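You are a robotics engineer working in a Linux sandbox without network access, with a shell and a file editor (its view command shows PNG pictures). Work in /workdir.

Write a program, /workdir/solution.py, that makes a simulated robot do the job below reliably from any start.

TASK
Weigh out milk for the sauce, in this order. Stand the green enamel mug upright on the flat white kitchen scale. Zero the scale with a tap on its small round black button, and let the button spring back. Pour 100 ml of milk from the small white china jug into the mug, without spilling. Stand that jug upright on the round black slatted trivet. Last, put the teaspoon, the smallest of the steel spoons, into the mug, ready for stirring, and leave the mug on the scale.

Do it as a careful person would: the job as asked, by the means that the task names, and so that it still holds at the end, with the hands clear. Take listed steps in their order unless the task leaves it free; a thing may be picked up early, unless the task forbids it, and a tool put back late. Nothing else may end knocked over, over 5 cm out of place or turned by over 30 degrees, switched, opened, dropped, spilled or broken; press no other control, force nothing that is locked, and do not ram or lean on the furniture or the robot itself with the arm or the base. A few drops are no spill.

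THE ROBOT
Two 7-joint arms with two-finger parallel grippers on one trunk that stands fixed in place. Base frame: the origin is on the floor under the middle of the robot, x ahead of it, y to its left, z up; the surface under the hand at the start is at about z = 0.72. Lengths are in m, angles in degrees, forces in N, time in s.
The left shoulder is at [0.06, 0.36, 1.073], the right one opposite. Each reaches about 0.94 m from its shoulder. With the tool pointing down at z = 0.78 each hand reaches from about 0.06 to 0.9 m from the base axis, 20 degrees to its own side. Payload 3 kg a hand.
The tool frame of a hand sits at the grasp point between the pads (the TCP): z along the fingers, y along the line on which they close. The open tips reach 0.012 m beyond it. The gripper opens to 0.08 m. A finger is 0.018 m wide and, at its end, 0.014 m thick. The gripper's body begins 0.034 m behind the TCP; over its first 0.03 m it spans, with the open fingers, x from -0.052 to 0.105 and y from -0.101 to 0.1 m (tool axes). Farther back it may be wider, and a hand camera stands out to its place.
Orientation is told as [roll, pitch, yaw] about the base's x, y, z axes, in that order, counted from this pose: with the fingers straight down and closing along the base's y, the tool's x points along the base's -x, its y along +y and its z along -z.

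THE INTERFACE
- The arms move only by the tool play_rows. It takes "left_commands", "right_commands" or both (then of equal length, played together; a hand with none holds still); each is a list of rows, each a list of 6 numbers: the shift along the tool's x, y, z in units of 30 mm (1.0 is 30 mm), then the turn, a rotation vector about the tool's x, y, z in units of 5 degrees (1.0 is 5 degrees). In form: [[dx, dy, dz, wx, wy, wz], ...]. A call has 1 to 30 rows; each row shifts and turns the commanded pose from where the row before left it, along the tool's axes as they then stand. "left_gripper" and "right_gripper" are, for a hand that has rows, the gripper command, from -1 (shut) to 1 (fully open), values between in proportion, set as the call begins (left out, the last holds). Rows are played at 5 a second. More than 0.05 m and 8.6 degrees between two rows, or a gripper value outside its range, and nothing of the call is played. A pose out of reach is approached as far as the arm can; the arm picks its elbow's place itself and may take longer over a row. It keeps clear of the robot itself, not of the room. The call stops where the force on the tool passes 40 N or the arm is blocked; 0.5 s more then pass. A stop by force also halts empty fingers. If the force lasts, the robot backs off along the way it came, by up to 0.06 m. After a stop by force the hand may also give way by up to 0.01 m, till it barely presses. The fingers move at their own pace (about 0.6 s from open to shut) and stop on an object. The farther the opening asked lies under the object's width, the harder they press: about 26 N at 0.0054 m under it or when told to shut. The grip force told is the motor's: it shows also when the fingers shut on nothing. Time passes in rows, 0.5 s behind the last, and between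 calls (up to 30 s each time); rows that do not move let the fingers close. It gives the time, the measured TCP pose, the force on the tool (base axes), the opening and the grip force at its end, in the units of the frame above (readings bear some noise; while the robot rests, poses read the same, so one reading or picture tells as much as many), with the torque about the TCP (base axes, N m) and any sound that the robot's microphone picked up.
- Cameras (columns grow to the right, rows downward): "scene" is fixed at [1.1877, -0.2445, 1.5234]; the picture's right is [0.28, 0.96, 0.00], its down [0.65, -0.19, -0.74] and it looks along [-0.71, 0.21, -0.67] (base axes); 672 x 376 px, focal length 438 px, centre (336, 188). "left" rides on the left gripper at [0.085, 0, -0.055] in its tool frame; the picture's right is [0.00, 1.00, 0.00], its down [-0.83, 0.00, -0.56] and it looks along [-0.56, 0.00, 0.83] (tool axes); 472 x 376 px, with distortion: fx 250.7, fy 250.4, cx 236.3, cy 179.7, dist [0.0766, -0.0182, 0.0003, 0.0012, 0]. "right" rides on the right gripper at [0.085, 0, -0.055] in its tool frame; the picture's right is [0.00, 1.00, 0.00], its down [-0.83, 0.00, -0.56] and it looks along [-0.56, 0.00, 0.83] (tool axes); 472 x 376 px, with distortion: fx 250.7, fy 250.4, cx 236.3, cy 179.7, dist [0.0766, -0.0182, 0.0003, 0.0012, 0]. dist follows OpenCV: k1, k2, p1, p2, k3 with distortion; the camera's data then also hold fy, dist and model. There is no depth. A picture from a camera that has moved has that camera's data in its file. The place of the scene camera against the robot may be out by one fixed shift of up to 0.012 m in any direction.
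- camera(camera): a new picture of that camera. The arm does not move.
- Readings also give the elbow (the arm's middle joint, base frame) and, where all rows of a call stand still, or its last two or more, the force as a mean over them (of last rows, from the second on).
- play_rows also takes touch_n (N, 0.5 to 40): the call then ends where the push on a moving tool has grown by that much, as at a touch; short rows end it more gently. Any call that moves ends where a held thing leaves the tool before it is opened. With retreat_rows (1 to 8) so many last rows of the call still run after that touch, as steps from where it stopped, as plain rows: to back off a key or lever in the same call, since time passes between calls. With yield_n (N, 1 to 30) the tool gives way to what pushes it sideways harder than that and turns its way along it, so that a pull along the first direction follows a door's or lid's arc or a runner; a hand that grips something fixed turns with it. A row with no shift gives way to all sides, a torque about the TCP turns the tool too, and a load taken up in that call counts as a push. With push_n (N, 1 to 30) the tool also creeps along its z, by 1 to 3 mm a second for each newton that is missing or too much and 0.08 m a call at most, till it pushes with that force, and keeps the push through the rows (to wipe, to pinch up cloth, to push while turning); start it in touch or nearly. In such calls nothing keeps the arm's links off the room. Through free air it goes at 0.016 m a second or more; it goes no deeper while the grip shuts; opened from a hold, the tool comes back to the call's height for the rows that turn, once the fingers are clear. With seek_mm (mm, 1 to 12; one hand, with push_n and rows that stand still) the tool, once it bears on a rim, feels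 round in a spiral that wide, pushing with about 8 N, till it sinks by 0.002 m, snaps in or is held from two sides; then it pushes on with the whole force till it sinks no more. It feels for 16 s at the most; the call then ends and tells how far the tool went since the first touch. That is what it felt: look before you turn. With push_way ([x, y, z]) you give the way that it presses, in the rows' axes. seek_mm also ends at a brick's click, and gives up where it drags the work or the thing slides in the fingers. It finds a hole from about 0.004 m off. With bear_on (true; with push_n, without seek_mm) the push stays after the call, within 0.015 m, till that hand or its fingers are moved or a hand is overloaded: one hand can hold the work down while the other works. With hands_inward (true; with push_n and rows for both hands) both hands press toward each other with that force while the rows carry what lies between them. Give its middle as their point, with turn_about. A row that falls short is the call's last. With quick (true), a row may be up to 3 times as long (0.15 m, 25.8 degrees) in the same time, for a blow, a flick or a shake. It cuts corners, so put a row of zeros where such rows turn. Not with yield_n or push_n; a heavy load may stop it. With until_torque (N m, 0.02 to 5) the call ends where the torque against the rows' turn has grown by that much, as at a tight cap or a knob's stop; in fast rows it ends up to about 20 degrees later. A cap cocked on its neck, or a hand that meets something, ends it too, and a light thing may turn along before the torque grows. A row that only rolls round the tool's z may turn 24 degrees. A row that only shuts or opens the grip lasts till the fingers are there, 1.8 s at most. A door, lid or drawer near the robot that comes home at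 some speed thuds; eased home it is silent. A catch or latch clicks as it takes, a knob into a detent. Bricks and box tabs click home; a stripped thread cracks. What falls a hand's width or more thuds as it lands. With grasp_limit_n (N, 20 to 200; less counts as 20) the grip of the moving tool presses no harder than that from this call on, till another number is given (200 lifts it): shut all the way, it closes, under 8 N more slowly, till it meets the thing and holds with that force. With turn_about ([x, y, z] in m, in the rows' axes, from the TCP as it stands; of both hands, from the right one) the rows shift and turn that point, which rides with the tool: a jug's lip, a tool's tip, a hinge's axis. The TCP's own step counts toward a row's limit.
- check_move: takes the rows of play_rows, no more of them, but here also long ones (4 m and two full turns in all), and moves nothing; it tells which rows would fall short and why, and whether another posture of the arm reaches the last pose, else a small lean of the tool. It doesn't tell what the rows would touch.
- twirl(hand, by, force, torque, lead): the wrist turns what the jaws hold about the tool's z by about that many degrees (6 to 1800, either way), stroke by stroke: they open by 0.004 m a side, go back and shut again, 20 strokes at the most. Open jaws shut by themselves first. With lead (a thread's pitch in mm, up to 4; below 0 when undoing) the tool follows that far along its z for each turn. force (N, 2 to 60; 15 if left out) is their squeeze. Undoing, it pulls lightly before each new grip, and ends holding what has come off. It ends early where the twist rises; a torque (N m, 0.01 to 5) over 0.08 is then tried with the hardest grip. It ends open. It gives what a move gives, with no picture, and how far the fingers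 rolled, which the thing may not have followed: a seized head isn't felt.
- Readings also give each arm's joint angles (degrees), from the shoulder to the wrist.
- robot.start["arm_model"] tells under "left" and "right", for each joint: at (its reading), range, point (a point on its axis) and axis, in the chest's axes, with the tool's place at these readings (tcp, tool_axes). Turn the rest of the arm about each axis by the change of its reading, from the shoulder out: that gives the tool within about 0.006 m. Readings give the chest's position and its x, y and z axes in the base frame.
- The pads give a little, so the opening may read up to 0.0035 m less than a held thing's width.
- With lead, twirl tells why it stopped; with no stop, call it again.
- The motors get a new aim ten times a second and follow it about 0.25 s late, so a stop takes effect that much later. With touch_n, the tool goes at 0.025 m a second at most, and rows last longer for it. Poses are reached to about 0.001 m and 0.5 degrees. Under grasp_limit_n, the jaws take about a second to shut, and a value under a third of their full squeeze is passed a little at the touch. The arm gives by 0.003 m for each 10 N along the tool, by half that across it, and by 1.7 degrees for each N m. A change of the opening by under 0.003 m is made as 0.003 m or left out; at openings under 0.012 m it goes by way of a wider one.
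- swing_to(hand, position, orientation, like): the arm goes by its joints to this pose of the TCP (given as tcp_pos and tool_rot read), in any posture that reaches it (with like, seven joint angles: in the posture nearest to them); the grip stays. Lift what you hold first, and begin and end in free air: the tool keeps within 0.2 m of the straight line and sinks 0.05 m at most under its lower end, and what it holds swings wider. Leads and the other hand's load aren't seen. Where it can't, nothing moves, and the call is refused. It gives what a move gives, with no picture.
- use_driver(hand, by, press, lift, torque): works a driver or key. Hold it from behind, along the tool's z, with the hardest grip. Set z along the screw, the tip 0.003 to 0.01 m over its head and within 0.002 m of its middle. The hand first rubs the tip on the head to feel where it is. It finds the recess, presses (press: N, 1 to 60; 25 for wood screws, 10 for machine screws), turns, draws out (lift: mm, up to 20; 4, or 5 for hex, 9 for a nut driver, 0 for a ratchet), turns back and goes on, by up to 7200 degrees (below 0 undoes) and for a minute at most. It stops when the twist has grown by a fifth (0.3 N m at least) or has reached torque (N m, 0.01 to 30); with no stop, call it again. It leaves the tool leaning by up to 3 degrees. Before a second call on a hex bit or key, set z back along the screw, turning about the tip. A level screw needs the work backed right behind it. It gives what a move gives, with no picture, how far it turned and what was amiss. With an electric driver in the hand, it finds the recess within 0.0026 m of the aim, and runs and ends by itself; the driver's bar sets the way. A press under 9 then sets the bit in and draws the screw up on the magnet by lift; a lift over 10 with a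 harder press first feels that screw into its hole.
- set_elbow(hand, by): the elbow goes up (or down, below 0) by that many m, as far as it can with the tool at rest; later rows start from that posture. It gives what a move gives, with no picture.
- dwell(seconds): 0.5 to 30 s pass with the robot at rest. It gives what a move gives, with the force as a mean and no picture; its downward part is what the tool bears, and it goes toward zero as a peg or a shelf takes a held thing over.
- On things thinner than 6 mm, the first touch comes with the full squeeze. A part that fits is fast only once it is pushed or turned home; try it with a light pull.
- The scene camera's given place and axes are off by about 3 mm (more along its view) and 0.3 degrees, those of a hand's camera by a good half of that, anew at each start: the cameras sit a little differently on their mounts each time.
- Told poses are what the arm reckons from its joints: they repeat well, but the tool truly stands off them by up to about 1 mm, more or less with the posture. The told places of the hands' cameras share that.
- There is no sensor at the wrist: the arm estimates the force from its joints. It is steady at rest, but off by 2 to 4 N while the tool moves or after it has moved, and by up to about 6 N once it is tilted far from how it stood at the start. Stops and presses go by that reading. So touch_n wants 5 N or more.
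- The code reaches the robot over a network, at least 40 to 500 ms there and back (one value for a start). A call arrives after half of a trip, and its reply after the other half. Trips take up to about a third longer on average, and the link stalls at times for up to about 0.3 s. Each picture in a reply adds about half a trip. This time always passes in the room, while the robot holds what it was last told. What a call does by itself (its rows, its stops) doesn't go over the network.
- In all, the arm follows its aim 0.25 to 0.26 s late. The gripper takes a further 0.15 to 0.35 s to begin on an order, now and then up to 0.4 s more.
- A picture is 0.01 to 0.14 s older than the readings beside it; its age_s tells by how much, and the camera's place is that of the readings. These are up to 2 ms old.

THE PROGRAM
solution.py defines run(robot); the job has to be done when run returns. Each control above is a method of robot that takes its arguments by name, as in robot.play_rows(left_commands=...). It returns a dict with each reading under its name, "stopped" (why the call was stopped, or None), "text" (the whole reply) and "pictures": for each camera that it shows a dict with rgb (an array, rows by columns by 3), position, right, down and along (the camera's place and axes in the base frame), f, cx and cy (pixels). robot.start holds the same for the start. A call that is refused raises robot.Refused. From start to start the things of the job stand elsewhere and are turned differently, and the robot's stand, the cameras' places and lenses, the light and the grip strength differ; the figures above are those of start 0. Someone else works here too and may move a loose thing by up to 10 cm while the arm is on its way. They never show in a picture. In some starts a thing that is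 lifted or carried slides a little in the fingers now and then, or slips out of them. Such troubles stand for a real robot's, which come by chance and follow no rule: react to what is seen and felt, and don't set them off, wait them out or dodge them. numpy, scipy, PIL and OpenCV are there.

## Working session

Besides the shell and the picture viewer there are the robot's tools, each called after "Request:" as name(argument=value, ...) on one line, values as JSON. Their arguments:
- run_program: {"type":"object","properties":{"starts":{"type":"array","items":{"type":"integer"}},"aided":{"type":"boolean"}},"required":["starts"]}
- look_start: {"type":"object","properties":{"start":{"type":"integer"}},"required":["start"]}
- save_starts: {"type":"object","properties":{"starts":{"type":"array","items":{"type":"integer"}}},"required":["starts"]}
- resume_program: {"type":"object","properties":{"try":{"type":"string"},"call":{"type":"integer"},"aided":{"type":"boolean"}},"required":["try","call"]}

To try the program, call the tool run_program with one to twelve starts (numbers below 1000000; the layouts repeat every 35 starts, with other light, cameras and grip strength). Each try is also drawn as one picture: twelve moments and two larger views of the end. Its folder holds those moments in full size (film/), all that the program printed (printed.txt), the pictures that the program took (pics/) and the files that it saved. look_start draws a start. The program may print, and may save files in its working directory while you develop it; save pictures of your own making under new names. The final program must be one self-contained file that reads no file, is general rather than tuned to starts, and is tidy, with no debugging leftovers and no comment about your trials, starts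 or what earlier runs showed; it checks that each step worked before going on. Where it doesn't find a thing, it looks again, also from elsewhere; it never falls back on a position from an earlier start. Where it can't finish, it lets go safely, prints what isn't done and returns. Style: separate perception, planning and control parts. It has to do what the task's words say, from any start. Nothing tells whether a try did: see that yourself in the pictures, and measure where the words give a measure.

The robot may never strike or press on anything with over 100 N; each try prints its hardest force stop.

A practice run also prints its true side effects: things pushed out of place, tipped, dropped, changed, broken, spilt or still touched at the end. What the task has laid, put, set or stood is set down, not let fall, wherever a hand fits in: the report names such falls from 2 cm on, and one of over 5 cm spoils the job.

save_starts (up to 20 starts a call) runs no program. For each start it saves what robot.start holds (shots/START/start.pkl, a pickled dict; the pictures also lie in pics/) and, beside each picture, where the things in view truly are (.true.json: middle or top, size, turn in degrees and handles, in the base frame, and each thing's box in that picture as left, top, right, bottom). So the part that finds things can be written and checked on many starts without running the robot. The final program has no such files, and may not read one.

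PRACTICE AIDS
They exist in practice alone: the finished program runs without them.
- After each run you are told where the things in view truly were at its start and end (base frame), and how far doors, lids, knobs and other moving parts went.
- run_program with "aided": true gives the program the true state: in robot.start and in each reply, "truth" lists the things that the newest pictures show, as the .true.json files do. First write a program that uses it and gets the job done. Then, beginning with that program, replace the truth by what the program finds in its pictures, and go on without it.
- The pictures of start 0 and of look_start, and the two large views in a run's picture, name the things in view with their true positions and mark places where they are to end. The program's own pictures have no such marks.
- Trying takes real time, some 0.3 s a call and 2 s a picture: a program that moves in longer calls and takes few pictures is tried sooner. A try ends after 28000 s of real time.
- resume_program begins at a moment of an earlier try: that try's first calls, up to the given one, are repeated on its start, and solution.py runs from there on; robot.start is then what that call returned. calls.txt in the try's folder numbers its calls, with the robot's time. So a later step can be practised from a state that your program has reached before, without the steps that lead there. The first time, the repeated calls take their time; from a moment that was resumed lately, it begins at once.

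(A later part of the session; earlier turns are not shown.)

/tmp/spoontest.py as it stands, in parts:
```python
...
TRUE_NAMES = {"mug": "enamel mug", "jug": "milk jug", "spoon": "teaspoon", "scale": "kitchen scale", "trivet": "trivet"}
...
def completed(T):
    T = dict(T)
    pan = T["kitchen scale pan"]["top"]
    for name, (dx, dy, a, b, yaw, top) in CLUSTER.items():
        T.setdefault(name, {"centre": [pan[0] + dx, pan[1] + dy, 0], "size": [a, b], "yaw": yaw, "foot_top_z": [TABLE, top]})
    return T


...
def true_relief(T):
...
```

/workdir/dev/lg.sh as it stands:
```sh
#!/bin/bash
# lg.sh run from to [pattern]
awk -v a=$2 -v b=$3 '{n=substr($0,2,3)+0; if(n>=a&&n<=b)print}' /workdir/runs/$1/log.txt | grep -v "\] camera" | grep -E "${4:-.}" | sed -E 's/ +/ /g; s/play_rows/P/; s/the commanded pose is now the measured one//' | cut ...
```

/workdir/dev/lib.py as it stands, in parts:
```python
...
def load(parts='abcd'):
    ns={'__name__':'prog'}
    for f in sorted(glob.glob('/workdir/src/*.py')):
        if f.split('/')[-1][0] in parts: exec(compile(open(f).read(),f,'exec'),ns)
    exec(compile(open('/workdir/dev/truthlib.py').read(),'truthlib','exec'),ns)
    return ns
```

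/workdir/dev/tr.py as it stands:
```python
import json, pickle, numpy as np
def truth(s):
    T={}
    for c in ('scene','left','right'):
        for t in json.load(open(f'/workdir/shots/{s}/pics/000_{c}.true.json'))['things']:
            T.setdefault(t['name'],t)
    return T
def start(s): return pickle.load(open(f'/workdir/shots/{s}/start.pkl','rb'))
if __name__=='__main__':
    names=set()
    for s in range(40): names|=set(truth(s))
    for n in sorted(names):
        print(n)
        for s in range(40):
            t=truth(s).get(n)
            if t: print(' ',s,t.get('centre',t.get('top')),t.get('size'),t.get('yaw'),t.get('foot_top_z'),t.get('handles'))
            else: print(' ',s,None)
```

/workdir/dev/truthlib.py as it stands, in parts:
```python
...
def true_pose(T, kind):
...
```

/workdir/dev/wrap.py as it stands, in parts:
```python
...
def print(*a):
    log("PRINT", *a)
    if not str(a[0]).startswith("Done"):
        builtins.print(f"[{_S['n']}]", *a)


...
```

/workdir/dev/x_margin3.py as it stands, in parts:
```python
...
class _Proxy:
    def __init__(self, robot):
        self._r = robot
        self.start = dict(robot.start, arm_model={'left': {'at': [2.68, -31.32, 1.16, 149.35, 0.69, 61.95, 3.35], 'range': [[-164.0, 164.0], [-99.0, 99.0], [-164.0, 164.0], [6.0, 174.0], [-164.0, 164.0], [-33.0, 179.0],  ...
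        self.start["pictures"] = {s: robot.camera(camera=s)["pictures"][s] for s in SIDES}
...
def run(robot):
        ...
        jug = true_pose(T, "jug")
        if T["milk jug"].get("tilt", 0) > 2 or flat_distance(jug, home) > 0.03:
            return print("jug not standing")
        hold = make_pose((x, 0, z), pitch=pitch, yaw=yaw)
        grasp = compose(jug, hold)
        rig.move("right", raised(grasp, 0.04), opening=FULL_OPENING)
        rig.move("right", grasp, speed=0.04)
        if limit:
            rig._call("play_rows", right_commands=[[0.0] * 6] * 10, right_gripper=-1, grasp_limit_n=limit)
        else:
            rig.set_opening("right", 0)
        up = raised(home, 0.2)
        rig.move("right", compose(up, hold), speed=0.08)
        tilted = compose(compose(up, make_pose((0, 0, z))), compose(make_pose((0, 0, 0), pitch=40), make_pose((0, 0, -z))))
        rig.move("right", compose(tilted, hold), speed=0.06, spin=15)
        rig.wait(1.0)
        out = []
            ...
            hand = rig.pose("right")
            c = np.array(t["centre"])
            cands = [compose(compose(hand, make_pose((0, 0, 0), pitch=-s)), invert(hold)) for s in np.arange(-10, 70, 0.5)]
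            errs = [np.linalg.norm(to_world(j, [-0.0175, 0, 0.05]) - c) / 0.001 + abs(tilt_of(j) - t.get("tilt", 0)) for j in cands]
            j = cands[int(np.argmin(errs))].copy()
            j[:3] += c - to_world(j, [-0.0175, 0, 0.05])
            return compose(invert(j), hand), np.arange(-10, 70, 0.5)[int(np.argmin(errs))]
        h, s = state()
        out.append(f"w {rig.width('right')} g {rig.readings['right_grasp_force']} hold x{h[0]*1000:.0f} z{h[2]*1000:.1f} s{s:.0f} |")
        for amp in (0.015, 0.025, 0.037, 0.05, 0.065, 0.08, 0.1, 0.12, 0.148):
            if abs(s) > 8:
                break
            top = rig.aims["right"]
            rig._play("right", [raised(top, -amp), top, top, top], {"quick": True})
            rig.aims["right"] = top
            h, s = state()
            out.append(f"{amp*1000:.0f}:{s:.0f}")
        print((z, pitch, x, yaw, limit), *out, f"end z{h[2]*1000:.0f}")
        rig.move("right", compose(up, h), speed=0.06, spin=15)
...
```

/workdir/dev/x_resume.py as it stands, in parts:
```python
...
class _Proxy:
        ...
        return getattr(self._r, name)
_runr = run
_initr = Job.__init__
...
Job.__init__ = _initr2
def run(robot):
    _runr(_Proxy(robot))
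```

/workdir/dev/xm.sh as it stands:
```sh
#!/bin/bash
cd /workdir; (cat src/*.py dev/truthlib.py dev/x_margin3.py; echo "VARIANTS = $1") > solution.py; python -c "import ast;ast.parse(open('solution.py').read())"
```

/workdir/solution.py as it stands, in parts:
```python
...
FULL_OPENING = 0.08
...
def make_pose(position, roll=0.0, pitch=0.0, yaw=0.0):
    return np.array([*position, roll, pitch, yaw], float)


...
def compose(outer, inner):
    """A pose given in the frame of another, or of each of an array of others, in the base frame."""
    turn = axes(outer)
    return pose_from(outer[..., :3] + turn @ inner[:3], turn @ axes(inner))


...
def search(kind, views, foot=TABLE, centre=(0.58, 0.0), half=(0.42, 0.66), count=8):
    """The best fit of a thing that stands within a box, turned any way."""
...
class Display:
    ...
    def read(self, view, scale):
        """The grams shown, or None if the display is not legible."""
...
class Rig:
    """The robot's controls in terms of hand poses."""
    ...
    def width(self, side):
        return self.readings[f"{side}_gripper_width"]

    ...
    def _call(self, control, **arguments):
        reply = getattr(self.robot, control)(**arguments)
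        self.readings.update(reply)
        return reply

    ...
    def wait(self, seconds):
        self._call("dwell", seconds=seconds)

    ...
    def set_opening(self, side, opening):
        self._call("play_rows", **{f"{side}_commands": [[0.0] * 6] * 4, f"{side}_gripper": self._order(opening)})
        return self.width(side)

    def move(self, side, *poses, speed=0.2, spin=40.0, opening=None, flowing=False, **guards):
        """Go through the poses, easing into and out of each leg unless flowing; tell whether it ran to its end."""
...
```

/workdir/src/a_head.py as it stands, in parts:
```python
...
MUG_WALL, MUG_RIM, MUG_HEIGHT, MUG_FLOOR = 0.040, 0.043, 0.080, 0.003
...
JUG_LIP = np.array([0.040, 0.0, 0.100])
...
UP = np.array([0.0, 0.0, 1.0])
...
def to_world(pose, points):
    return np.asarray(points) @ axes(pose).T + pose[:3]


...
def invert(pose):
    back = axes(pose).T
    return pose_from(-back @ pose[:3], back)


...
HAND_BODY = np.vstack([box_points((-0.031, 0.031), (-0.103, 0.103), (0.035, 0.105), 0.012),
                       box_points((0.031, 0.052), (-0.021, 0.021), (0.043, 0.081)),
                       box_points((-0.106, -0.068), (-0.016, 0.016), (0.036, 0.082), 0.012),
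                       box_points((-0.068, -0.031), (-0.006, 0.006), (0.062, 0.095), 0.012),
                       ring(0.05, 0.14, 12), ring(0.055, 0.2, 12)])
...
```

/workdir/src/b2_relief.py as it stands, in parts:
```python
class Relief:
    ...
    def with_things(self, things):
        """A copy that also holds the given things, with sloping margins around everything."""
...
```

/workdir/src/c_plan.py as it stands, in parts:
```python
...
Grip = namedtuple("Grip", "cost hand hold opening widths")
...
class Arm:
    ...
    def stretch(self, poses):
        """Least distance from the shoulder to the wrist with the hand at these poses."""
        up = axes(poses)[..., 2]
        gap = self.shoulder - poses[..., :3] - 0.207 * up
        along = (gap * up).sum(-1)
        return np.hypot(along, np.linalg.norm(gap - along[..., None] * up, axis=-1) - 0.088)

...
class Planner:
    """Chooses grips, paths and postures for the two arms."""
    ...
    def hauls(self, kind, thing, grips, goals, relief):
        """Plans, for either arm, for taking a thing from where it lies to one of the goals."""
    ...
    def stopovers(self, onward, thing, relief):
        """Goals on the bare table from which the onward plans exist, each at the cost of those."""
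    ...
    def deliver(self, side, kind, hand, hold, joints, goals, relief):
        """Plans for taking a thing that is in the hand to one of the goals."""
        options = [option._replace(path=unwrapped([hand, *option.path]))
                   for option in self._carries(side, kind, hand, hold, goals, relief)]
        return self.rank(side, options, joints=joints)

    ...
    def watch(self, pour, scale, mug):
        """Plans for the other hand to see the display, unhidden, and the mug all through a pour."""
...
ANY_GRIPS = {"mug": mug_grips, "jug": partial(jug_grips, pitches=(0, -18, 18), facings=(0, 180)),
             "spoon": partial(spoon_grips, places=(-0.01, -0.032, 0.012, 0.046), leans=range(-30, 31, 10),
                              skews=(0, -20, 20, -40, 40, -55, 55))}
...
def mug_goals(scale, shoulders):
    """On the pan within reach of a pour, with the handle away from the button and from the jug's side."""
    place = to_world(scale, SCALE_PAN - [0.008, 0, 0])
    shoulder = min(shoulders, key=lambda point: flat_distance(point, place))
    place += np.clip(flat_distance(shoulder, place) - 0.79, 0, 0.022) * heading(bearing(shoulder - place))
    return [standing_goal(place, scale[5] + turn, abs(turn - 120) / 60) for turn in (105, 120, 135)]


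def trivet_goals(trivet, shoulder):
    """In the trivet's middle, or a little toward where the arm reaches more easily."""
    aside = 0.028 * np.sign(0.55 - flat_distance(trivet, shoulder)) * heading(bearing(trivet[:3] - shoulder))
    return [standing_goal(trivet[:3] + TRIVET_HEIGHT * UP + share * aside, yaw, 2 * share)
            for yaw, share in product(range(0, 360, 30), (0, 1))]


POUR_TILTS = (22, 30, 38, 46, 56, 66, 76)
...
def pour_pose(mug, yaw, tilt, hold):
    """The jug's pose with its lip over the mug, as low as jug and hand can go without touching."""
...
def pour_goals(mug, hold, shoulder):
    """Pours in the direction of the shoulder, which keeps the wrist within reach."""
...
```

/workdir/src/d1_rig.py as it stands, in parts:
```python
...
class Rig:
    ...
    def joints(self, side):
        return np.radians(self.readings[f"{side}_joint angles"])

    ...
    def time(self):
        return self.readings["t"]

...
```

Request:
resume_program(try="032_start1002", call=96, aided=true)

```text
start 1002: the program ran to its end; ended at 456 s after 164 calls; force stops 0; side effects: spilled 16 ml or g; something was spilt; picture: runs/036_start1002/film.png
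truly, at the start (base frame, m): enamel mug middle [0.304, 0.15, 0.76], turned 22.0 degrees; kitchen scale pan top [0.643, 0.095, 0.738], turned -90.0 degrees; kitchen scale tare button middle [0.539, 0.04, 0.739], slid to -0.0 (shut 0.0, open 0.002); milk jug middle [0.323, -0.026, 0.77], turned 129.0 degrees; trivet top [0.366, -0.469, 0.738], turned 174.0 degrees; teaspoon middle [0.385, 0.398, 0.727], turned 130.0 degrees; ladle middle [0.66, 0.35, 0.764], turned 180.0 degrees; mortar middle [0.725, -0.125, 0.765], turned 180.0 degrees; serving spoon middle [0.66, 0.25, 0.731], turned 180.0 degrees; groundnut bowl middle [0.575, -0.1, 0.754], turned 180.0 degrees; salt dish middle [0.685, -0.27, 0.743], turned 180.0 degrees; kitchen scale middle [0.625, 0.095, 0.729], turned -90.0 degrees; pestle middle [0.775, 0.08, 0.739], turned -85.0 degrees
truly, at the end (base frame, m): enamel mug middle [0.63, 0.108, 0.778], turned 119.0 degrees; kitchen scale pan top [0.643, 0.095, 0.738], turned -90.0 degrees; kitchen scale tare button middle [0.539, 0.04, 0.739], slid to -0.0 (shut 0.0, open 0.002); milk jug middle [0.327, -0.027, 0.77], turned 138.0 degrees; trivet top [0.366, -0.469, 0.738], turned 174.0 degrees; teaspoon middle [0.385, 0.398, 0.727], turned 130.0 degrees; groundnut bowl middle [0.575, -0.1, 0.754], turned 180.0 degrees; kitchen scale middle [0.625, 0.095, 0.729], turned -90.0 degrees; mortar middle [0.725, -0.125, 0.765], turned 180.0 degrees; serving spoon middle [0.66, 0.25, 0.731], turned 180.0 degrees; salt dish middle [0.685, -0.27, 0.743], turned 180.0 degrees; trivet middle [0.366, -0.469, 0.729], turned 174.0 degrees
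truly, parts that move: kitchen scale tare button slides from 0 (shut) to 2 (open) mm: -0 at the start, -0 to -0 on the way, -0 at the end
(0.0885, 0, 0, 0, None) w 0.0616 g 19.6 hold x1 z89.2 s-0 | 15:0 25:56 end z93
(0.0905, 0, 0, 0, None) w 0.0616 g 20.3 hold x-0 z89.8 s0 | 15:48 end z94
(0.085, 0, 0, 0, None) w 0.0608 g 19.4 hold x1 z85.3 s5 | 15:5 25:5 37:6 50:6 65:6 80:23 end z86
(0.0865, 0, 0, 35, None) w 0.0601 g 19.8 hold x-0 z86.3 s0 | 15:0 25:1 37:6 50:6 65:6 80:6 100:6 120:6 148:7 end z87
(0.0865, -20, 0, 0, None) w 0.0611 g 20.2 hold x0 z87.3 s-0 | 15:0 25:50 end z90
(0.0865, 20, 0, 0, None) w 0.0611 g 20.0 hold x0 z85.6 s3 | 15:3 25:3 37:3 50:3 65:3 80:10 end z86
(0.0865, 0, 0, 0, 100) w 0.0608 g 19.7 hold x-0 z85.8 s0 | 15:0 25:50 end z90
```

```bash
cd /workdir; dev/xm.sh "[(0.085,0,0,10,None),(0.0865,0,0,10,None),(0.0835,0,0,10,None),(0.085,0,0,18,None),(0.085,0,0,26,None),(0.0835,0,0,0,None),(0.085,0,0,0,None),(0.085,0,0,-10,None),(0.0865,0,0,0,None)]"
```

```text
(no output)
```

Request:
resume_program(try="032_start1002", call=96, aided=true)

```text
start 1002: the program ran to its end; ended at 507 s after 178 calls; force stops 0; side effects: spilled 10 ml or g; something was spilt; picture: runs/037_start1002/film.png
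truly, at the start (base frame, m): enamel mug middle [0.304, 0.15, 0.76], turned 22.0 degrees; kitchen scale pan top [0.643, 0.095, 0.738], turned -90.0 degrees; kitchen scale tare button middle [0.539, 0.04, 0.739], slid to -0.0 (shut 0.0, open 0.002); milk jug middle [0.323, -0.026, 0.77], turned 129.0 degrees; trivet top [0.366, -0.469, 0.738], turned 174.0 degrees; teaspoon middle [0.385, 0.398, 0.727], turned 130.0 degrees; ladle middle [0.66, 0.35, 0.764], turned 180.0 degrees; mortar middle [0.725, -0.125, 0.765], turned 180.0 degrees; serving spoon middle [0.66, 0.25, 0.731], turned 180.0 degrees; groundnut bowl middle [0.575, -0.1, 0.754], turned 180.0 degrees; salt dish middle [0.685, -0.27, 0.743], turned 180.0 degrees; kitchen scale middle [0.625, 0.095, 0.729], turned -90.0 degrees; pestle middle [0.775, 0.08, 0.739], turned -85.0 degrees
truly, at the end (base frame, m): enamel mug middle [0.63, 0.108, 0.778], turned 119.0 degrees; kitchen scale pan top [0.643, 0.095, 0.738], turned -90.0 degrees; kitchen scale tare button middle [0.539, 0.04, 0.739], slid to -0.0 (shut 0.0, open 0.002); milk jug middle [0.326, -0.026, 0.77], turned 138.0 degrees; trivet top [0.366, -0.469, 0.738], turned 174.0 degrees; teaspoon middle [0.385, 0.398, 0.727], turned 130.0 degrees; groundnut bowl middle [0.575, -0.1, 0.754], turned 180.0 degrees; kitchen scale middle [0.625, 0.095, 0.729], turned -90.0 degrees; mortar middle [0.725, -0.125, 0.765], turned 180.0 degrees; serving spoon middle [0.66, 0.25, 0.731], turned 180.0 degrees; salt dish middle [0.685, -0.27, 0.743], turned 180.0 degrees; trivet middle [0.366, -0.469, 0.729], turned 174.0 degrees
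truly, parts that move: kitchen scale tare button slides from 0 (shut) to 2 (open) mm: -0 at the start, -0 to -0 on the way, -0 at the end
(0.085, 0, 0, 10, None) w 0.0598 g 19.7 hold x1 z85.1 s0 | 15:0 25:0 37:2 50:4 65:4 80:4 100:10 end z86
(0.0865, 0, 0, 10, None) w 0.0601 g 19.9 hold x-0 z86.1 s0 | 15:14 end z87
(0.0835, 0, 0, 10, None) w 0.0598 g 18.6 hold x1 z85.7 s2 | 15:2 25:4 37:8 end z86
(0.085, 0, 0, 18, None) w 0.0606 g 20.1 hold x2 z85.2 s10 | end z85
(0.085, 0, 0, 26, None) w 0.0606 g 19.7 hold x-0 z85.4 s0 | 15:0 25:0 37:0 50:0 65:22 end z87
(0.0835, 0, 0, 0, None) w 0.0601 g 17.0 hold x9 z84.2 s39 | end z84
(0.085, 0, 0, 0, None) w 0.0 g 14.8 hold x1 z285.5 s40 | end z285
(0.085, 0, 0, -10, None) w 0.0 g 15.8 hold x3 z282.6 s42 | end z283
(0.0865, 0, 0, 0, None) w 0.0608 g 19.9 hold x-1 z85.8 s0 | 15:0 25:0 37:0 50:23 end z87
```

```bash
cd /workdir; for d in runs/02[0-9]_* runs/03[0-2]_*; do [ -f $d/log.txt ] || continue; g=$(grep -m1 -o 'w 0.06[0-9]* g [0-9.]*' $d/log.txt); gg=${g##* }; [ -n "$gg" ] && python - "$d" "$g" <<'E'
import sys,re
d,g=sys.argv[1:]
if float(g.split()[-1])<24.5:
    L=open(d+'/log.txt').read().split('\n')
    tilt=None;on=None
    for l in L:
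        m=re.search(r'HOLD jug.*tilt (\d+)',l)
        if m: tilt=int(m[1])
        m=re.search(r'READ (\d+)',l)
        if m and tilt and tilt>30 and on is None and 2<int(m[1])<40: on=tilt
    n=next(re.match(r'\[ *(\d+)',l)[1] for l in L if g in l)
    print(d,g,'call',n,'onset',on,[l.split('PRINT')[1][14:45] for l in L if 'Trying' in l])
E
done
python - <<'E'
src=open('dev/x_resume.py').read()
head=src[:src.index('_runr = run')]
body='''
def run(robot):
    rig = Rig(_Proxy(robot))
    def truth():
        rep = rig._call("camera", camera="right")
        return {t["name"]: t for t in rep.get("truth") or [] if "centre" in t}
    def probe(z, yaw):
        jug = true_pose(truth(), "jug")
        rig.move("right", compose(jug, make_pose((0, 0, z), yaw=yaw)), speed=0.04, spin=20)
        rig.set_opening("right", 0)
        rig.wait(0.6)
        w = rig.width("right")
        rig.set_opening("right", FULL_OPENING)
        return f"{w * 1000:.1f}"
    print("yaw scan z85", *[f"{yaw}:{probe(0.085, yaw)}" for yaw in range(0, 52, 4)])
    for yaw in (35, 22, 11, 0):
        print("z scan yaw", yaw, *[f"{z}:{probe(z / 1000, yaw)}" for z in (80, 82, 83, 84, 85, 86, 87, 88, 90, 94)])
'''
open('dev/x_width.py','w').write(head+body)
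E
cat src/*.py dev/truthlib.py dev/x_width.py > solution.py
```

```text
runs/024_start101 w 0.061 g 20.5 call 71 onset 49 [' the spoon is not in view.']
runs/024_start94 w 0.061 g 20.3 call 73 onset 46 [' the jug has to be taken anew.']
runs/024_start99 w 0.0609 g 21.4 call 99 onset 46 [' the mug is not where it was.', ' the mug is not where it was.', ' the mug is not where it was.', ' the spoon slipped out.']
runs/026_start130 w 0.0611 g 20.9 call 106 onset 46 [' the mug is not in view.', ' the arms find no way there.', ' the arms find no way there.', ' the arms find no way there.', ' the arms find no way there.', ' the arms find no way there.']
runs/027_start130 w 0.0611 g 21.2 call 69 onset 46 [' the spoon slipped out.', ' the spoon slipped out.']
runs/027_start142 w 0.061 g 21.8 call 72 onset 46 []
runs/027_start152 w 0.061 g 23.9 call 104 onset 49 [' the mug is not where it was.']
runs/029_start163 w 0.061 g 21.2 call 80 onset 49 []
runs/029_start164 w 0.0611 g 23.9 call 70 onset 46 []
runs/029_start165 w 0.061 g 20.4 call 69 onset 48 []
runs/032_start1002 w 0.0611 g 20.6 call 73 onset 49 [' the jug slipped out.', ' the spoon slipped out.']
```

Request:
resume_program(try="032_start1002", call=96, aided=true)

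```text
start 1002: the program ran to its end; ended at 518 s after 267 calls; force stops 0; side effects: spilled 4 ml or g; something was spilt; picture: runs/038_start1002/film.png
truly, at the start (base frame, m): enamel mug middle [0.304, 0.15, 0.76], turned 22.0 degrees; kitchen scale pan top [0.643, 0.095, 0.738], turned -90.0 degrees; kitchen scale tare button middle [0.539, 0.04, 0.739], slid to -0.0 (shut 0.0, open 0.002); milk jug middle [0.323, -0.026, 0.77], turned 129.0 degrees; trivet top [0.366, -0.469, 0.738], turned 174.0 degrees; teaspoon middle [0.385, 0.398, 0.727], turned 130.0 degrees; ladle middle [0.66, 0.35, 0.764], turned 180.0 degrees; mortar middle [0.725, -0.125, 0.765], turned 180.0 degrees; serving spoon middle [0.66, 0.25, 0.731], turned 180.0 degrees; groundnut bowl middle [0.575, -0.1, 0.754], turned 180.0 degrees; salt dish middle [0.685, -0.27, 0.743], turned 180.0 degrees; kitchen scale middle [0.625, 0.095, 0.729], turned -90.0 degrees; pestle middle [0.775, 0.08, 0.739], turned -85.0 degrees
truly, at the end (base frame, m): enamel mug middle [0.63, 0.108, 0.778], turned 119.0 degrees; kitchen scale pan top [0.643, 0.095, 0.738], turned -90.0 degrees; kitchen scale tare button middle [0.539, 0.04, 0.739], slid to -0.0 (shut 0.0, open 0.002); milk jug middle [0.318, -0.043, 0.77], turned 137.0 degrees; trivet top [0.366, -0.469, 0.738], turned 174.0 degrees; teaspoon middle [0.385, 0.398, 0.727], turned 130.0 degrees; groundnut bowl middle [0.575, -0.1, 0.754], turned 180.0 degrees; kitchen scale middle [0.625, 0.095, 0.729], turned -90.0 degrees; mortar middle [0.725, -0.125, 0.765], turned 180.0 degrees; salt dish middle [0.685, -0.27, 0.743], turned 180.0 degrees; trivet middle [0.366, -0.469, 0.729], turned 174.0 degrees;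 serving spoon middle [0.66, 0.25, 0.731], turned 180.0 degrees
truly, parts that move: kitchen scale tare button slides from 0 (shut) to 2 (open) mm: -0 at the start, -0 to -0 on the way, -0 at the end
yaw scan z85 0:60.8 4:60.6 8:60.3 12:59.8 16:60.6 20:60.8 24:60.8 28:60.6 32:59.8 36:60.1 40:60.6 44:60.8 48:60.8
z scan yaw 35 80:61.6 82:61.1 83:60.6 84:60.3 85:59.8 86:60.1 87:60.1 88:60.6 90:60.6 94:61.4
z scan yaw 22 80:62.4 82:61.9 83:61.4 84:61.1 85:60.8 86:61.1 87:61.1 88:61.4 90:61.6 94:62.1
z scan yaw 11 80:61.6 82:60.8 83:60.3 84:60.1 85:59.8 86:59.8 87:60.1 88:60.3 90:60.3 94:61.1
z scan yaw 0 80:62.7 82:62.1 83:61.6 84:61.1 85:60.8 86:60.8 87:61.1 88:61.4 90:61.6 94:62.4
```

```bash
cd /workdir; W=200 dev/lg.sh 029_start165 63 72 | cut -c1-200; python - <<'E'
s=open('dev/x_margin3.py').read()
s=s.replace('"right"','SIDE').replace("'right'","SIDE").replace("right_commands=[[0.0] * 6] * 10, right_gripper=-1, ","").replace("'right_grasp_force'","SIDE+'_grasp_force'")
s=s.replace("SIDE: {'at'","'right': {'at'")
s=s.replace("(0.015, 0.025, 0.037, 0.05, 0.065, 0.08, 0.1, 0.12, 0.148)","(0.02, 0.04, 0.06, 0.09, 0.12, 0.148)").replace("abs(s) > 8","abs(s) > 20")
open('dev/x_margin3.py','w').write(s)
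E
cat > dev/xm.sh <<'E'
#!/bin/bash
cd /workdir; (cat src/*.py dev/truthlib.py dev/x_margin3.py; echo "SIDE = '$1'"; echo "VARIANTS = $2") > solution.py; python -c "import ast;ast.parse(open('solution.py').read())"
E
grep -c "'right': {'at'" dev/x_margin3.py
```

```text
[ 63 152.6] swing_to left 0 {} -> [0.3112, -0.1662, 0.9996, 0.0, -0.4, 12.6] w 0.08 g 0.1 F [0.4, 0.9, -0.6] q [40, 11, 26, 116, -7, 54, 82] 
[ 63 152.6] PLAN left 3.7 of 19 [0. 0. 0.086 0. 0. 0. ] [ 40. 11. 26. 116. -6. 54. 81.]
[ 64 154.3] P left 5 {'left_gripper': 1.0} -> [0.3136, -0.1653, 0.9066, 0.2, 0.5, 12.1] w 0.08 g 0.1 F [-0.9, 1.6, -1.3] q [41, 20, 24, 119, -11, 43, 84] 
[ 65 154.3] SEE jug 0.93 [ 0.3118 -0.1649 0.72 0. -0. 12.3024] err [0.7 0.5 0. ] [0. 0. 0.3] tilt 0
[ 66 156.6] P left 6 {'left_gripper': 1.0} -> [0.3129, -0.1644, 0.8426, 0.1, 0.5, 12.1] w 0.08 g 0.0 F [-0.1, 0.6, 0.4] q [43, 28, 21, 120, -16, 36, 87] 
[ 67 156.6] SEE jug 0.91 [ 0.3121 -0.1652 0.72 0. -0. 12.3422] err [1. 0.1 0. ] [0. 0. 0.3] tilt 0
[ 68 159.9] P left 10 {'touch_n': 8} -> [0.3122, -0.1644, 0.8066, 0.2, 0.5, 12.1] w 0.08 g 0.1 F [-0.5, 0.6, 0.5] q [45, 32, 19, 119, -18, 32, 88] 
[ 69 161.7] P left 4 {'left_gripper': -1.0} -> [0.3123, -0.1646, 0.8068, 0.1, 0.5, 12.1] w 0.061 g 20.4 F [-0.5, -0.2, 0.3] q [45, 32, 19, 119, -18, 32, 88] 
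[ 70 161.7] HOLD jug 0.92 [ 0. 0. 0.0865 0. 0. -0. ] err [0.4 0.8 0.3] [0.1 0.5 0.1] tilt 0
[ 71 164.2] P left 7 {} -> [0.3126, -0.165, 0.8423, 0.1, 0.5, 12.1] w 0.061 g 20.4 F [1.1, 0.9, -4.5] q [44, 28, 20, 120, -15, 35, 87] 
[ 72 164.2] HOLD jug 0.86 [-0. 0. 0.0865 0. 0. -0. ] err [-0.3 0.4 -0.2] [0.1 0.5 0.1] tilt 0
1
```

```bash
cd /workdir; dev/xm.sh left "[(0.0865,0,0,0,None),(0.0853,0,0,0,None),(0.0853,0,0,11,None),(0.0853,0,0,34,None),(0.084,0,0,11,None),(0.084,0,0,34,None),(0.0865,0,0,11,None),(0.0865,0,0,34,None),(0.089,0,0,11,None),(0.089,0,0,34,None),(0.0853,0,0,-34,None),(0.0853,0,0,-11,None),(0.0865,0,0,0,None)]"
```

```text
(no output)
```

Request:
resume_program(try="029_start165", call=67, aided=true)

```text
start 165: the program ran to its end; ended at 685 s after 318 calls; force stops 0; side effects: spilled 45 ml or g; something was spilt; picture: runs/039_start165/film.png
truly, at the start (base frame, m): enamel mug middle [0.344, 0.096, 0.76], turned -28.0 degrees; kitchen scale pan top [0.643, 0.195, 0.738], turned -90.0 degrees; kitchen scale tare button middle [0.539, 0.14, 0.739], slid to -0.0 (shut 0.0, open 0.002); milk jug middle [0.294, -0.169, 0.77], turned -168.0 degrees; trivet top [0.318, -0.333, 0.738], turned -178.0 degrees; teaspoon middle [0.288, 0.536, 0.727], turned 0.0 degrees; serving spoon middle [0.66, 0.35, 0.731], turned 180.0 degrees; ladle middle [0.66, 0.45, 0.764], turned 180.0 degrees; kitchen scale middle [0.625, 0.195, 0.729], turned -90.0 degrees; groundnut bowl middle [0.575, 0.0, 0.754], turned 180.0 degrees; salt dish middle [0.685, -0.17, 0.743], turned 180.0 degrees; mortar middle [0.725, -0.025, 0.765], turned 180.0 degrees; bowl of boiled managu middle [0.655, -0.35, 0.76], turned 180.0 degrees
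truly, at the end (base frame, m): enamel mug middle [0.63, 0.209, 0.778], turned 119.0 degrees; kitchen scale pan top [0.643, 0.195, 0.738], turned -90.0 degrees; kitchen scale tare button middle [0.539, 0.14, 0.739], slid to -0.0 (shut 0.0, open 0.002); milk jug middle [0.293, -0.17, 0.77], turned -168.0 degrees; trivet top [0.318, -0.333, 0.738], turned -178.0 degrees; teaspoon middle [0.288, 0.536, 0.727], turned 0.0 degrees; trivet middle [0.318, -0.333, 0.729], turned -178.0 degrees; groundnut bowl middle [0.575, 0.0, 0.754], turned 180.0 degrees; salt dish middle [0.685, -0.17, 0.743], turned 180.0 degrees; bowl of boiled managu middle [0.655, -0.35, 0.76], turned 180.0 degrees; front left ring knob middle [0.567, -0.605, 0.767], turned to 0.0 degrees (shut 0.0, open 160.0); mortar middle [0.725, -0.025, 0.765], turned 180.0 degrees
truly, parts that move: kitchen scale tare button slides from 0 (shut) to 2 (open) mm: -0 at the start, -0 to -0 on the way, -0 at the end; front left ring knob turns from 0 (shut) to 160 (open) degrees: 0 at the start, 0 to 0 on the way, 0 at the end; dial turns from 0 (shut) to 355 (open) degrees: 0 at the start, 0 to 0 on the way, 0 at the end
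(0.0865, 0, 0, 0, None) w 0.061 g 20.3 hold x-1 z86.4 s0 | 20:0 40:22 end z88
(0.0853, 0, 0, 0, None) w 0.0608 g 20.4 hold x1 z85.5 s3 | 20:3 40:4 60:17 90:17 120:17 148:17 end z86
(0.0853, 0, 0, 11, None) w 0.0599 g 19.9 hold x1 z86.7 s8 | 20:8 40:8 60:8 90:8 120:8 148:8 end z86
(0.0853, 0, 0, 34, None) w 0.0598 g 20.4 hold x1 z85.8 s-0 | 20:0 40:0 60:0 90:0 120:4 148:4 end z86
(0.084, 0, 0, 11, None) w 0.06 g 19.8 hold x3 z86.8 s14 | 20:14 40:14 60:14 90:14 120:14 148:14 end z87
(0.084, 0, 0, 34, None) w 0.0604 g 20.0 hold x0 z84.4 s-0 | 20:0 40:1 60:18 90:18 120:18 148:18 end z86
(0.0865, 0, 0, 11, None) w 0.0598 g 20.4 hold x-0 z85.9 s0 | 20:0 40:0 60:0 90:4 120:4 148:4 end z86
(0.0865, 0, 0, 34, None) w 0.0599 g 19.9 hold x-1 z87.1 s0 | 20:0 40:9 60:9 90:9 120:10 148:10 end z86
(0.089, 0, 0, 11, None) w 0.0602 g 20.2 hold x-2 z88.5 s22 | end z89
(0.089, 0, 0, 34, None) w 0.0602 g 20.4 hold x-0 z88.4 s0 | 20:0 40:26 end z87
(0.0853, 0, 0, -34, None) w 0.0598 g 19.4 hold x-1 z86.1 s0 | 20:0 40:0 60:0 90:0 120:0 148:0 end z86
(0.0853, 0, 0, -11, None) w 0.0598 g 20.0 hold x0 z85.3 s-0 | 20:0 40:6 60:6 90:6 120:6 148:6 end z86
(0.0865, 0, 0, 0, None) w 0.061 g 19.7 hold x-1 z86.4 s0 | 20:0 40:44 end z89
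```

```bash
cd /workdir/dev; cat t_plan.py; cat > t_yaw.py <<'E'
from runlib import *
mug=make_pose((0,0,0))
for yaw in (0,11,34,56):
    hold=make_pose((0,0,0.0855),yaw=yaw); out=[]
    for t in (22,30,38,46,56,66,76,82):
        p=pour_pose(mug,0,t,hold); lip=to_world(p,JUG_LIP); h=compose(p,hold)
        out.append(f'{t}: lip+{(lip[2]-MUG_HEIGHT)*1000:.0f} low {to_world(h,HAND_BODY)[:,2].min()*1000:.0f}')
    print(yaw,' | '.join(out))
E
OMP_NUM_THREADS=1 python t_yaw.py; cat ../src/b2_relief.py
```

```text
import sys,time; from lib import load
globals().update(load('abc'))
from data import *
np.set_printoptions(precision=3,suppress=True,linewidth=200)
def best(ps): return min(ps,key=lambda p:p.cost) if ps else None
def desc(p): return 'NONE' if p is None else f'{p.side[0]}{p.cost:.1f}'
def both(ps): return '/'.join(desc(best([p for p in ps if p.side==sd])) for sd in SIDES)
for s in map(int,sys.argv[2:]):
    T=completed(truth(s)); st=start(s); t0=time.time()
    P=Planner(st); th={k:true_pose(T,k) for k in TRUE_NAMES}
    if th['scale'] is None: continue
    if sys.argv[1]=='c': base=Carver([view_of(pic,x,tag.split('_')[1]) for _,tag,pic,x in list(starts_data([s]))+list(survey_data([s]))],th).relief()
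    else: base=true_relief(T)
    def rel(*ex): return base.with_things({k:v for k,v in th.items() if k not in ex})
    out=[s,th['scale'][:2]]
    def fetch(kind,goals):
        r=rel(kind); on=lambda pose:P.hauls(kind,pose,GRIPS[kind][0](pose,r),goals,r)
        ps=on(th[kind]); out.extend([kind,both(ps)])
        if not ps or ps[0].cost>6.5:
            t=time.time(); st=P.stopovers(on,th[kind],r); p2=P.hauls(kind,th[kind],GRIPS[kind][1](th[kind],r),lambda sd,h:st,r)
            out.append(f'(stop {len(st)} {both(p2)} {p2[0].choice.hand.round(2).tolist() if p2 else 0} {time.time()-t:.0f}s)')
            if p2 and (not ps or p2[0].cost+2<ps[0].cost):
                ps=on(compose(p2[0].path[-2],invert(p2[0].choice.hand))); out.append(both(ps))
        return ps
    p=fetch('mug',lambda sd,h:mug_goals(th['scale'],P.shoulders))[0]
    th['mug']=compose(p.path[-2],invert(p.choice.hand))
    out+=['look',[desc(best(P.look('left',to_world(th['scale'],[-0.02,0,0.03]),t,0.24,40))) for t in ((0,-25,25),(45,70),(-45,-70))]]; r=rel(); ps=sum([P.tap(sd,th['scale'],r) for sd in SIDES],[]); out+=['tap',both(ps),best(ps).path[-1][3:]]
    pl=fetch('jug',lambda sd,h:pour_goals(th['mug'],h,P.arms[sd].shoulder)); r=rel('jug')
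    for sd in SIDES:
      for p in [p for p in pl if p.side==sd][:3]:
        w=best(P.watch(p,th['scale'],th['mug']))
        out.append('w'+desc(w))
        if w:
            i=-len(POUR_TILTS)-1
            d=best(P.deliver(sd,'jug',p.path[i],p.choice.hand,p.joints[i],trivet_goals(th['trivet']),r))
            out.append('t'+desc(d)); break
    th['jug']=raised(th['trivet'],TRIVET_HEIGHT)
    cl=rel('spoon').clearing('spoon',th['mug'][:3])
    ps=fetch('spoon',lambda sd,h:spoon_goals(th['mug'],h,cl))
    if ps: out+=[ps[0].choice.hand[3:],round(compose(ps[0].path[-2],invert(ps[0].choice.hand))[4]),'cl',(cl-th['mug'][:3]),round(crowding(rel('spoon'),ps[0].path[-2]),1)]
    print(*out,f'{time.time()-t0:.0f}s',flush=True)
0 22: lip+94 low 196 | 30: lip+71 low 170 | 38: lip+45 low 140 | 46: lip+30 low 122 | 56: lip+19 low 105 | 66: lip+14 low 95 | 76: lip+16 low 91 | 82: lip+19 low 91
11 22: lip+94 low 189 | 30: lip+71 low 164 | 38: lip+45 low 135 | 46: lip+30 low 117 | 56: lip+19 low 102 | 66: lip+14 low 92 | 76: lip+19 low 91 | 82: lip+22 low 91
34 22: lip+94 low 177 | 30: lip+71 low 147 | 38: lip+45 low 114 | 46: lip+30 low 93 | 56: lip+20 low 75 | 66: lip+25 low 73 | 76: lip+31 low 74 | 82: lip+35 low 75
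56 22: lip+94 low 170 | 30: lip+71 low 137 | 38: lip+45 low 102 | 46: lip+35 low 84 | 56: lip+52 low 91 | 66: lip+60 low 91 | 76: lip+67 low 91 | 82: lip+70 low 91


class Relief:
    """Heights of what stands on the table, and where its top is bare."""

    CELL = 0.005
    CORNER = np.array([0.1, -0.8])
    SHAPE = (200, 320)
    LIFT = {"mug": 0.035, "jug": 0.035, "spoon": 0.02}  # the room left between a carried thing and the table
    CLEARANCE = 0.02  # and between it and whatever stands there
    LITTER = 0.03  # the height allowed for where the table does not show bare
    ROUTE_LEGS = 10
    places = np.dstack([*(np.indices(SHAPE) * CELL + CORNER[:, None, None]), np.zeros(SHAPE)])

    def __init__(self, heights, clear):
        self.heights, self.clear = heights, clear

    @classmethod
    def cells(cls, points):
        index = np.round((np.asarray(points)[..., :2] - cls.CORNER) / cls.CELL).astype(int)
        return tuple(np.moveaxis(np.clip(index, 0, np.array(cls.SHAPE) - 1), -1, 0))

    def with_things(self, things):
        """A copy that also holds the given things, with sloping margins around everything."""
        heights, clear = self.heights.copy(), self.clear.copy()
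        for kind, pose in sorted(things.items(), key=lambda item: item[1][2]):
            local = (self.places - pose[:3] * [1, 1, 0]) @ axes(make_pose((0, 0, 0), yaw=pose[5]))
            for x, y, radius, top in FOOTPRINTS[kind]:
                inside = np.hypot(local[..., 0] - x, local[..., 1] - y) < radius
                heights[inside], clear[inside] = pose[2] + top, False
        offsets = np.hypot(*(np.indices((9, 9)) - 4)) * self.CELL
        return Relief(ndimage.grey_dilation(heights, structure=-4 * np.maximum(0, offsets - 0.003)), clear)

    def gap(self, points):
        """Least height of the points over what is under them."""
        return (points[:, 2] - self.heights[self.cells(points)]).min()

    @cache
    def floor(self, kind):
        """The height at which a thing, turned any way, can be carried over each cell."""
        past_edge = np.maximum.accumulate(self.clear) | ~self.clear.any(0)
        littered = past_edge & ~ndimage.binary_closing(self.clear, iterations=2)
        tops = np.maximum(self.heights, TABLE + self.LITTER * littered)
        floors = [cv2.dilate(tops, disc(round(radius / self.CELL))) - height for radius, height in UNDERSIDES[kind]]
        return np.maximum(np.max(floors, 0) + self.CLEARANCE, TABLE + self.LIFT[kind])

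    @cache
    def routes(self, kind, start, end):
        """Costs and waypoints of the straight way, and of a bent one if that stays lower and over bare table."""
        shares, way = np.linspace(0, 1, 4 * self.ROUTE_LEGS + 1)[:, None], np.subtract(end, start)
        routes = []
        for bend in (0, -0.12, 0.12, -0.25, 0.25, -0.4, 0.4):
            line = start + shares * way + bend * np.sin(np.pi * shares) * np.cross(UP, way)
            line[:, 2] = ndimage.maximum_filter1d(self.floor(kind)[self.cells(line)], 9)
            cost = 20 * (line[:, 2].mean() - TABLE) + 1 - self.clear[self.cells(line)].mean() + abs(bend)
            routes.append((cost, line[::4]))
        return [routes[i] for i in {0, np.argmin([cost for cost, _ in routes])}]

    def _room(self):
        """How far the bare table reaches around each cell."""
        return ndimage.distance_transform_edt(ndimage.binary_closing(self.clear)) * self.CELL

    def free_spots(self, radius):
        """Places on a coarse grid with bare table all around."""
        return self.places[::8, ::8][self._room()[::8, ::8] > radius] + TABLE * UP

    def clearing(self, kind, point):
        """A wide stretch of bare table near the point, at the height that takes a thing straight there."""
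        costs = flat_distance(np.moveaxis(self.places, 2, 0), point) + 4 * np.maximum(0, 0.13 - self._room())
        place = self.places[np.unravel_index(costs.argmin(), self.SHAPE)]
        return place + self.floor(kind)[self.cells(np.linspace(place, point, 40))].max() * UP


class Carver:
    """Builds the relief of the clutter: the space through which no view sees bare table."""

    LEVELS = TABLE + np.arange(0.0, 0.091, 0.01)

    def __init__(self, views, things):
        ground = Relief.places + TABLE * UP
        shown = sum(view.sample(view.tones, ground)[..., 3] > 0.999 for view in views)
        bare = sum(view.sample(view.wood * view.tones[..., 3], ground) > 0.5 for view in views)
        broad = ndimage.binary_opening(bare > 0.74 * shown, iterations=5)
        parts = ndimage.label(broad)[0]
        largest = np.argwhere(parts == np.bincount(parts[broad], minlength=1).argmax())
        hull = cv2.convexHull(largest[:, ::-1].astype(np.int32))
        self.top = cv2.fillConvexPoly(np.zeros(Relief.SHAPE, np.uint8), hull, 1) > 0
        self.inland = ndimage.binary_erosion(np.maximum.accumulate(self.top), iterations=8, border_value=1)
        self.free, self.filled = np.zeros((2, len(self.LEVELS), *Relief.SHAPE))
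        self.viewpoints = []
        for view in views:
            self.add(view, things)

    def add(self, view, things):
        """Count a view's votes, unless one from the same place has been counted."""
        if any(np.linalg.norm(view.origin - point) < 0.03 for point in self.viewpoints):
            return
        self.viewpoints.append(view.origin)
        verdicts = view.verdicts(things)
        for free, filled, z in zip(self.free, self.filled, self.LEVELS):
            points = Relief.places + z * UP
            behind = view.origin + (points - view.origin) * (view.origin[2] - TABLE) / max(view.origin[2] - z, 0.01)
            votes = view.sample(verdicts, points)
            free += votes < -0.9
            filled += (votes > 0.1) & self.inland[Relief.cells(behind)]

    def relief(self):
        solid = (self.filled > 1 + 3 * self.free) & self.inland
        heights = np.where(solid, self.LEVELS[:, None, None] + 0.01, TABLE).max(0)
        heights = ndimage.grey_opening(heights, 3)
        return Relief(heights, self.top & (self.filled[0] <= 1.5 * self.free[0]) & (heights <= TABLE))
```

```bash
cd /workdir/dev; nproc; cat data.py lib.py | head -60; cat > t_plan2.py <<'E'
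import sys,time; from lib import load
globals().update(load('abc'))
from data import *
np.set_printoptions(precision=3,suppress=True,linewidth=200)
def best(ps): return min(ps,key=lambda p:p.cost) if ps else None
def desc(p): return 'NONE' if p is None else f'{p.side[0]}{p.cost:.1f}'
def grips_for(facings):
    def grips(jug,relief):
        return [Grip(0,h,h,FULL_OPENING,(0.057,0.0625)) for h in (make_pose((0,0,0.086),yaw=f) for f in facings)]
    return grips
for s in map(int,sys.argv[1:]):
    T=completed(truth(s)); st=start(s); t0=time.time()
    P=Planner(st); th={k:true_pose(T,k) for k in TRUE_NAMES}
    if any(v is None for k,v in th.items() if k!='spoon'): print(s,'no truth',[k for k,v in th.items() if v is None]); continue
    th={k:v for k,v in th.items() if v is not None}
    base=true_relief(T); th['mug']=mug_goals(th['scale'],P.shoulders)[1].poses[-1]
    r=base.with_things({k:v for k,v in th.items() if k!='jug'})
    def goals(side,hold):
        arm=P.arms[side]; far=arm.stretch(make_pose(th['trivet'][:3]+0.15*UP))>Planner.MAX_STRETCH
        return [g._replace(cost=g.cost+3*far) for g in pour_goals(th['mug'],hold,arm.shoulder)]
    out=[s,th['scale'][:2]]
    for facings in ((0,),(-34,34)):
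        G=grips_for(facings); on=lambda pose:P.hauls('jug',pose,G(pose,r),goals,r)
        ps=on(th['jug']); out.append('||'+desc(best(ps)))
        if not ps or ps[0].cost>6.5:
            stp=P.stopovers(on,th['jug'],r); p2=P.hauls('jug',th['jug'],ANY_GRIPS['jug'](th['jug'],r),lambda sd,h:stp,r)
            if p2 and (not ps or p2[0].cost+2<ps[0].cost):
                ps=on(compose(p2[0].path[-2],invert(p2[0].choice.hand))); out.append(f'stop {desc(p2[0])}>{desc(best(ps))}')
        for p in ps[:3]:
            w=best(P.watch(p,th['scale'],th['mug'])); i=-len(POUR_TILTS)-1
            out.append(f'[{p.choice.hand[5]:.0f} w{desc(w)}')
            if w:
                d=best(P.deliver(p.side,'jug',p.path[i],p.choice.hand,p.joints[i],trivet_goals(th['trivet'],P.arms[p.side].shoulder),r))
                out.append('t'+desc(d)+']'); break
    print(*out,f'{time.time()-t0:.0f}s',flush=True)
E
(seq 0 34 | OMP_NUM_THREADS=1 timeout 560 xargs -P $(nproc) -n 3 python t_plan2.py) 2>&1 | sort -n
```

```text
2
import glob,pickle
from tr import truth,start
def starts_data(rng=range(40)):
    for s in rng:
        st=start(s)
        for c in ('left','right'): yield s,'start_'+c,st['pictures'][c],st
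SURV=(0,2,3,5,6,14,17,20,22,27)
def survey_data(rng=SURV):
    for s in rng:
        for t in ('park','inner'):
            for c in ('left','right'):
                d=pickle.load(open(f'/workdir/runs/007_start{s}/{t}_{c}.pkl','rb')); yield s,f'{t}_{c}',d['pic'],d['state']
"""Load the program's parts into one namespace, plus helpers that use the truth."""
import glob, sys, numpy as np
sys.path.insert(0,'/workdir/dev')
def load(parts='abcd'):
    ns={'__name__':'prog'}
    for f in sorted(glob.glob('/workdir/src/*.py')):
        if f.split('/')[-1][0] in parts: exec(compile(open(f).read(),f,'exec'),ns)
    exec(compile(open('/workdir/dev/truthlib.py').read(),'truthlib','exec'),ns)
    return ns
0 [0.775 0.095] ||l6.7 [0 wr5.6 tNONE] ||l6.3 [-34 wr5.5 tNONE] 12s
1 [0.625 0.095] ||r2.4 [0 wl5.4 tr5.7] ||r2.4 [34 wl5.6 tr6.1] 6s
2 [0.725 0.145] ||l9.0 stop r3.7>l2.6 [0 wr5.6 tl4.8] ||l2.9 [34 wr5.6 tl4.8] 16s
3 [0.825 0.045] ||l7.0 [0 wr5.5 tNONE] ||l6.5 [-34 wr5.6 tNONE] 12s
4 [0.625 0.145] ||l2.5 [0 wr5.6 tNONE] ||l2.5 [34 wr5.4 tNONE] 7s
5 [0.625 0.145] ||r2.7 [0 wl5.5 tr6.6] ||r2.6 [-34 wl4.9 tr4.2] 6s
6 [0.625 0.195] ||r3.5 [0 wl5.6 tr4.1] ||l3.1 [-34 wr5.6 tl3.9] 6s
7 [0.625 0.145] ||l2.8 [0 wr5.6 tNONE] ||l2.8 [-34 wr5.4 tNONE] 6s
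8 [0.825 0.045] ||l7.7 [0 wr5.6 tNONE] ||l6.4 [34 wr4.9 tNONE] 11s
9 [0.725 0.045] ||r3.6 [0 wl5.2 tr5.0] ||r3.6 [34 wl4.9 tr5.1] 6s
10 [0.625 0.145] ||l3.4 [0 wr5.6 tl3.7] ||l3.4 [34 wr5.4 tl3.7] 6s
11 [0.625 0.095] ||l6.9 [0 wr5.6 tl4.4] ||l6.5 [34 wr5.6 tl4.4] 15s
12 [0.675 0.095] ||r2.6 [0 wl5.2 tr4.3] ||r2.6 [-34 wl4.9 tr4.6] 6s
13 [0.625 0.145] ||r4.3 [0 wl5.5 tr4.9] ||r4.3 [34 wl4.6 tr9.3] 7s
14 [0.625 0.195] ||r3.2 [0 wl5.6 tr4.3] ||r3.2 [34 wl5.6 tr7.7] 6s
15 [0.675 0.195] ||l5.8 [0 wr5.6 tNONE] ||l5.8 [34 wr5.6 tNONE] 4s
16 [0.675 0.095] ||r3.1 [0 wl5.2 tr4.0] ||r3.1 [-34 wl4.9 tr2.9] 6s
17 [0.625 0.095] ||r5.8 [0 wl5.4 tr3.6] ||r5.8 [-34 wl4.9 tr3.4] 6s
18 [0.675 0.145] ||l3.2 [0 wr5.6 tl5.1] ||r3.1 [-34 wl4.9 tr4.0] 7s
19 [0.725 0.145] ||l5.4 [0 wr5.6 tNONE] ||l5.4 [-34 wr5.6 tNONE] 5s
20 [0.775 0.095] ||NONE stop r6.9>l5.2 [0 wr5.6 tNONE] ||NONE stop r6.9>l5.6 [-34 wr5.3 tNONE] 27s
21 [0.625 0.195] ||r3.1 [0 wl5.6 tr9.0] ||r3.0 [34 wl5.6 tr12.3] 5s
22 [0.625 0.095] ||r4.7 [0 wl5.5 tr9.7] ||r3.2 [-34 wl4.9 tr5.8] 6s
23 [0.625 0.195] ||r3.7 [0 wl5.6 tr5.7] ||r3.7 [-34 wl4.9 tr5.8] 6s
24 [0.625 0.195] ||r2.8 [0 wl5.6 tr3.6] ||r2.8 [-34 wl4.9 tr3.6] 6s
25 [0.625 0.195] ||l3.5 [0 wr5.8 tl7.8] ||l3.5 [-34 wr5.6 tl7.8] 5s
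26 [0.625 0.145] ||l3.0 [0 wr5.6 tl8.7] ||l3.0 [-34 wr5.4 tl8.7] 6s
27 [0.825 0.145] ||l5.4 [0 wr5.6 tNONE] ||l5.4 [-34 wr5.6 tNONE] 4s
28 [0.625 0.145] ||r3.2 [0 wl5.5 tr9.2] ||l3.1 [34 wr5.4 tNONE] 5s
29 [0.625 0.195] ||l3.1 [0 wr5.6 tl2.4] ||l3.1 [34 wr5.6 tl2.6] 6s
30 [0.675 0.145] ||r2.6 [0 wl5.4 tr6.8] ||l2.6 [34 wr5.5 tl2.1] 5s
31 [0.675 0.145] ||r2.2 [0 wl5.4 tr2.5] ||r2.1 [-34 wl4.9 tr2.9] 6s
32 [0.625 0.145] ||l6.3 [0 wr5.6 tNONE] ||l6.3 [34 wr5.6 tNONE] 6s
33 [0.725 0.145] ||l5.8 [0 wr5.6 tl5.4] ||l5.8 [34 wr5.6 tl5.2] 4s
34 [0.675 0.195] ||l6.0 [0 wr5.6 tNONE] ||l5.6 [-34 wr5.6 tNONE] 4s
```

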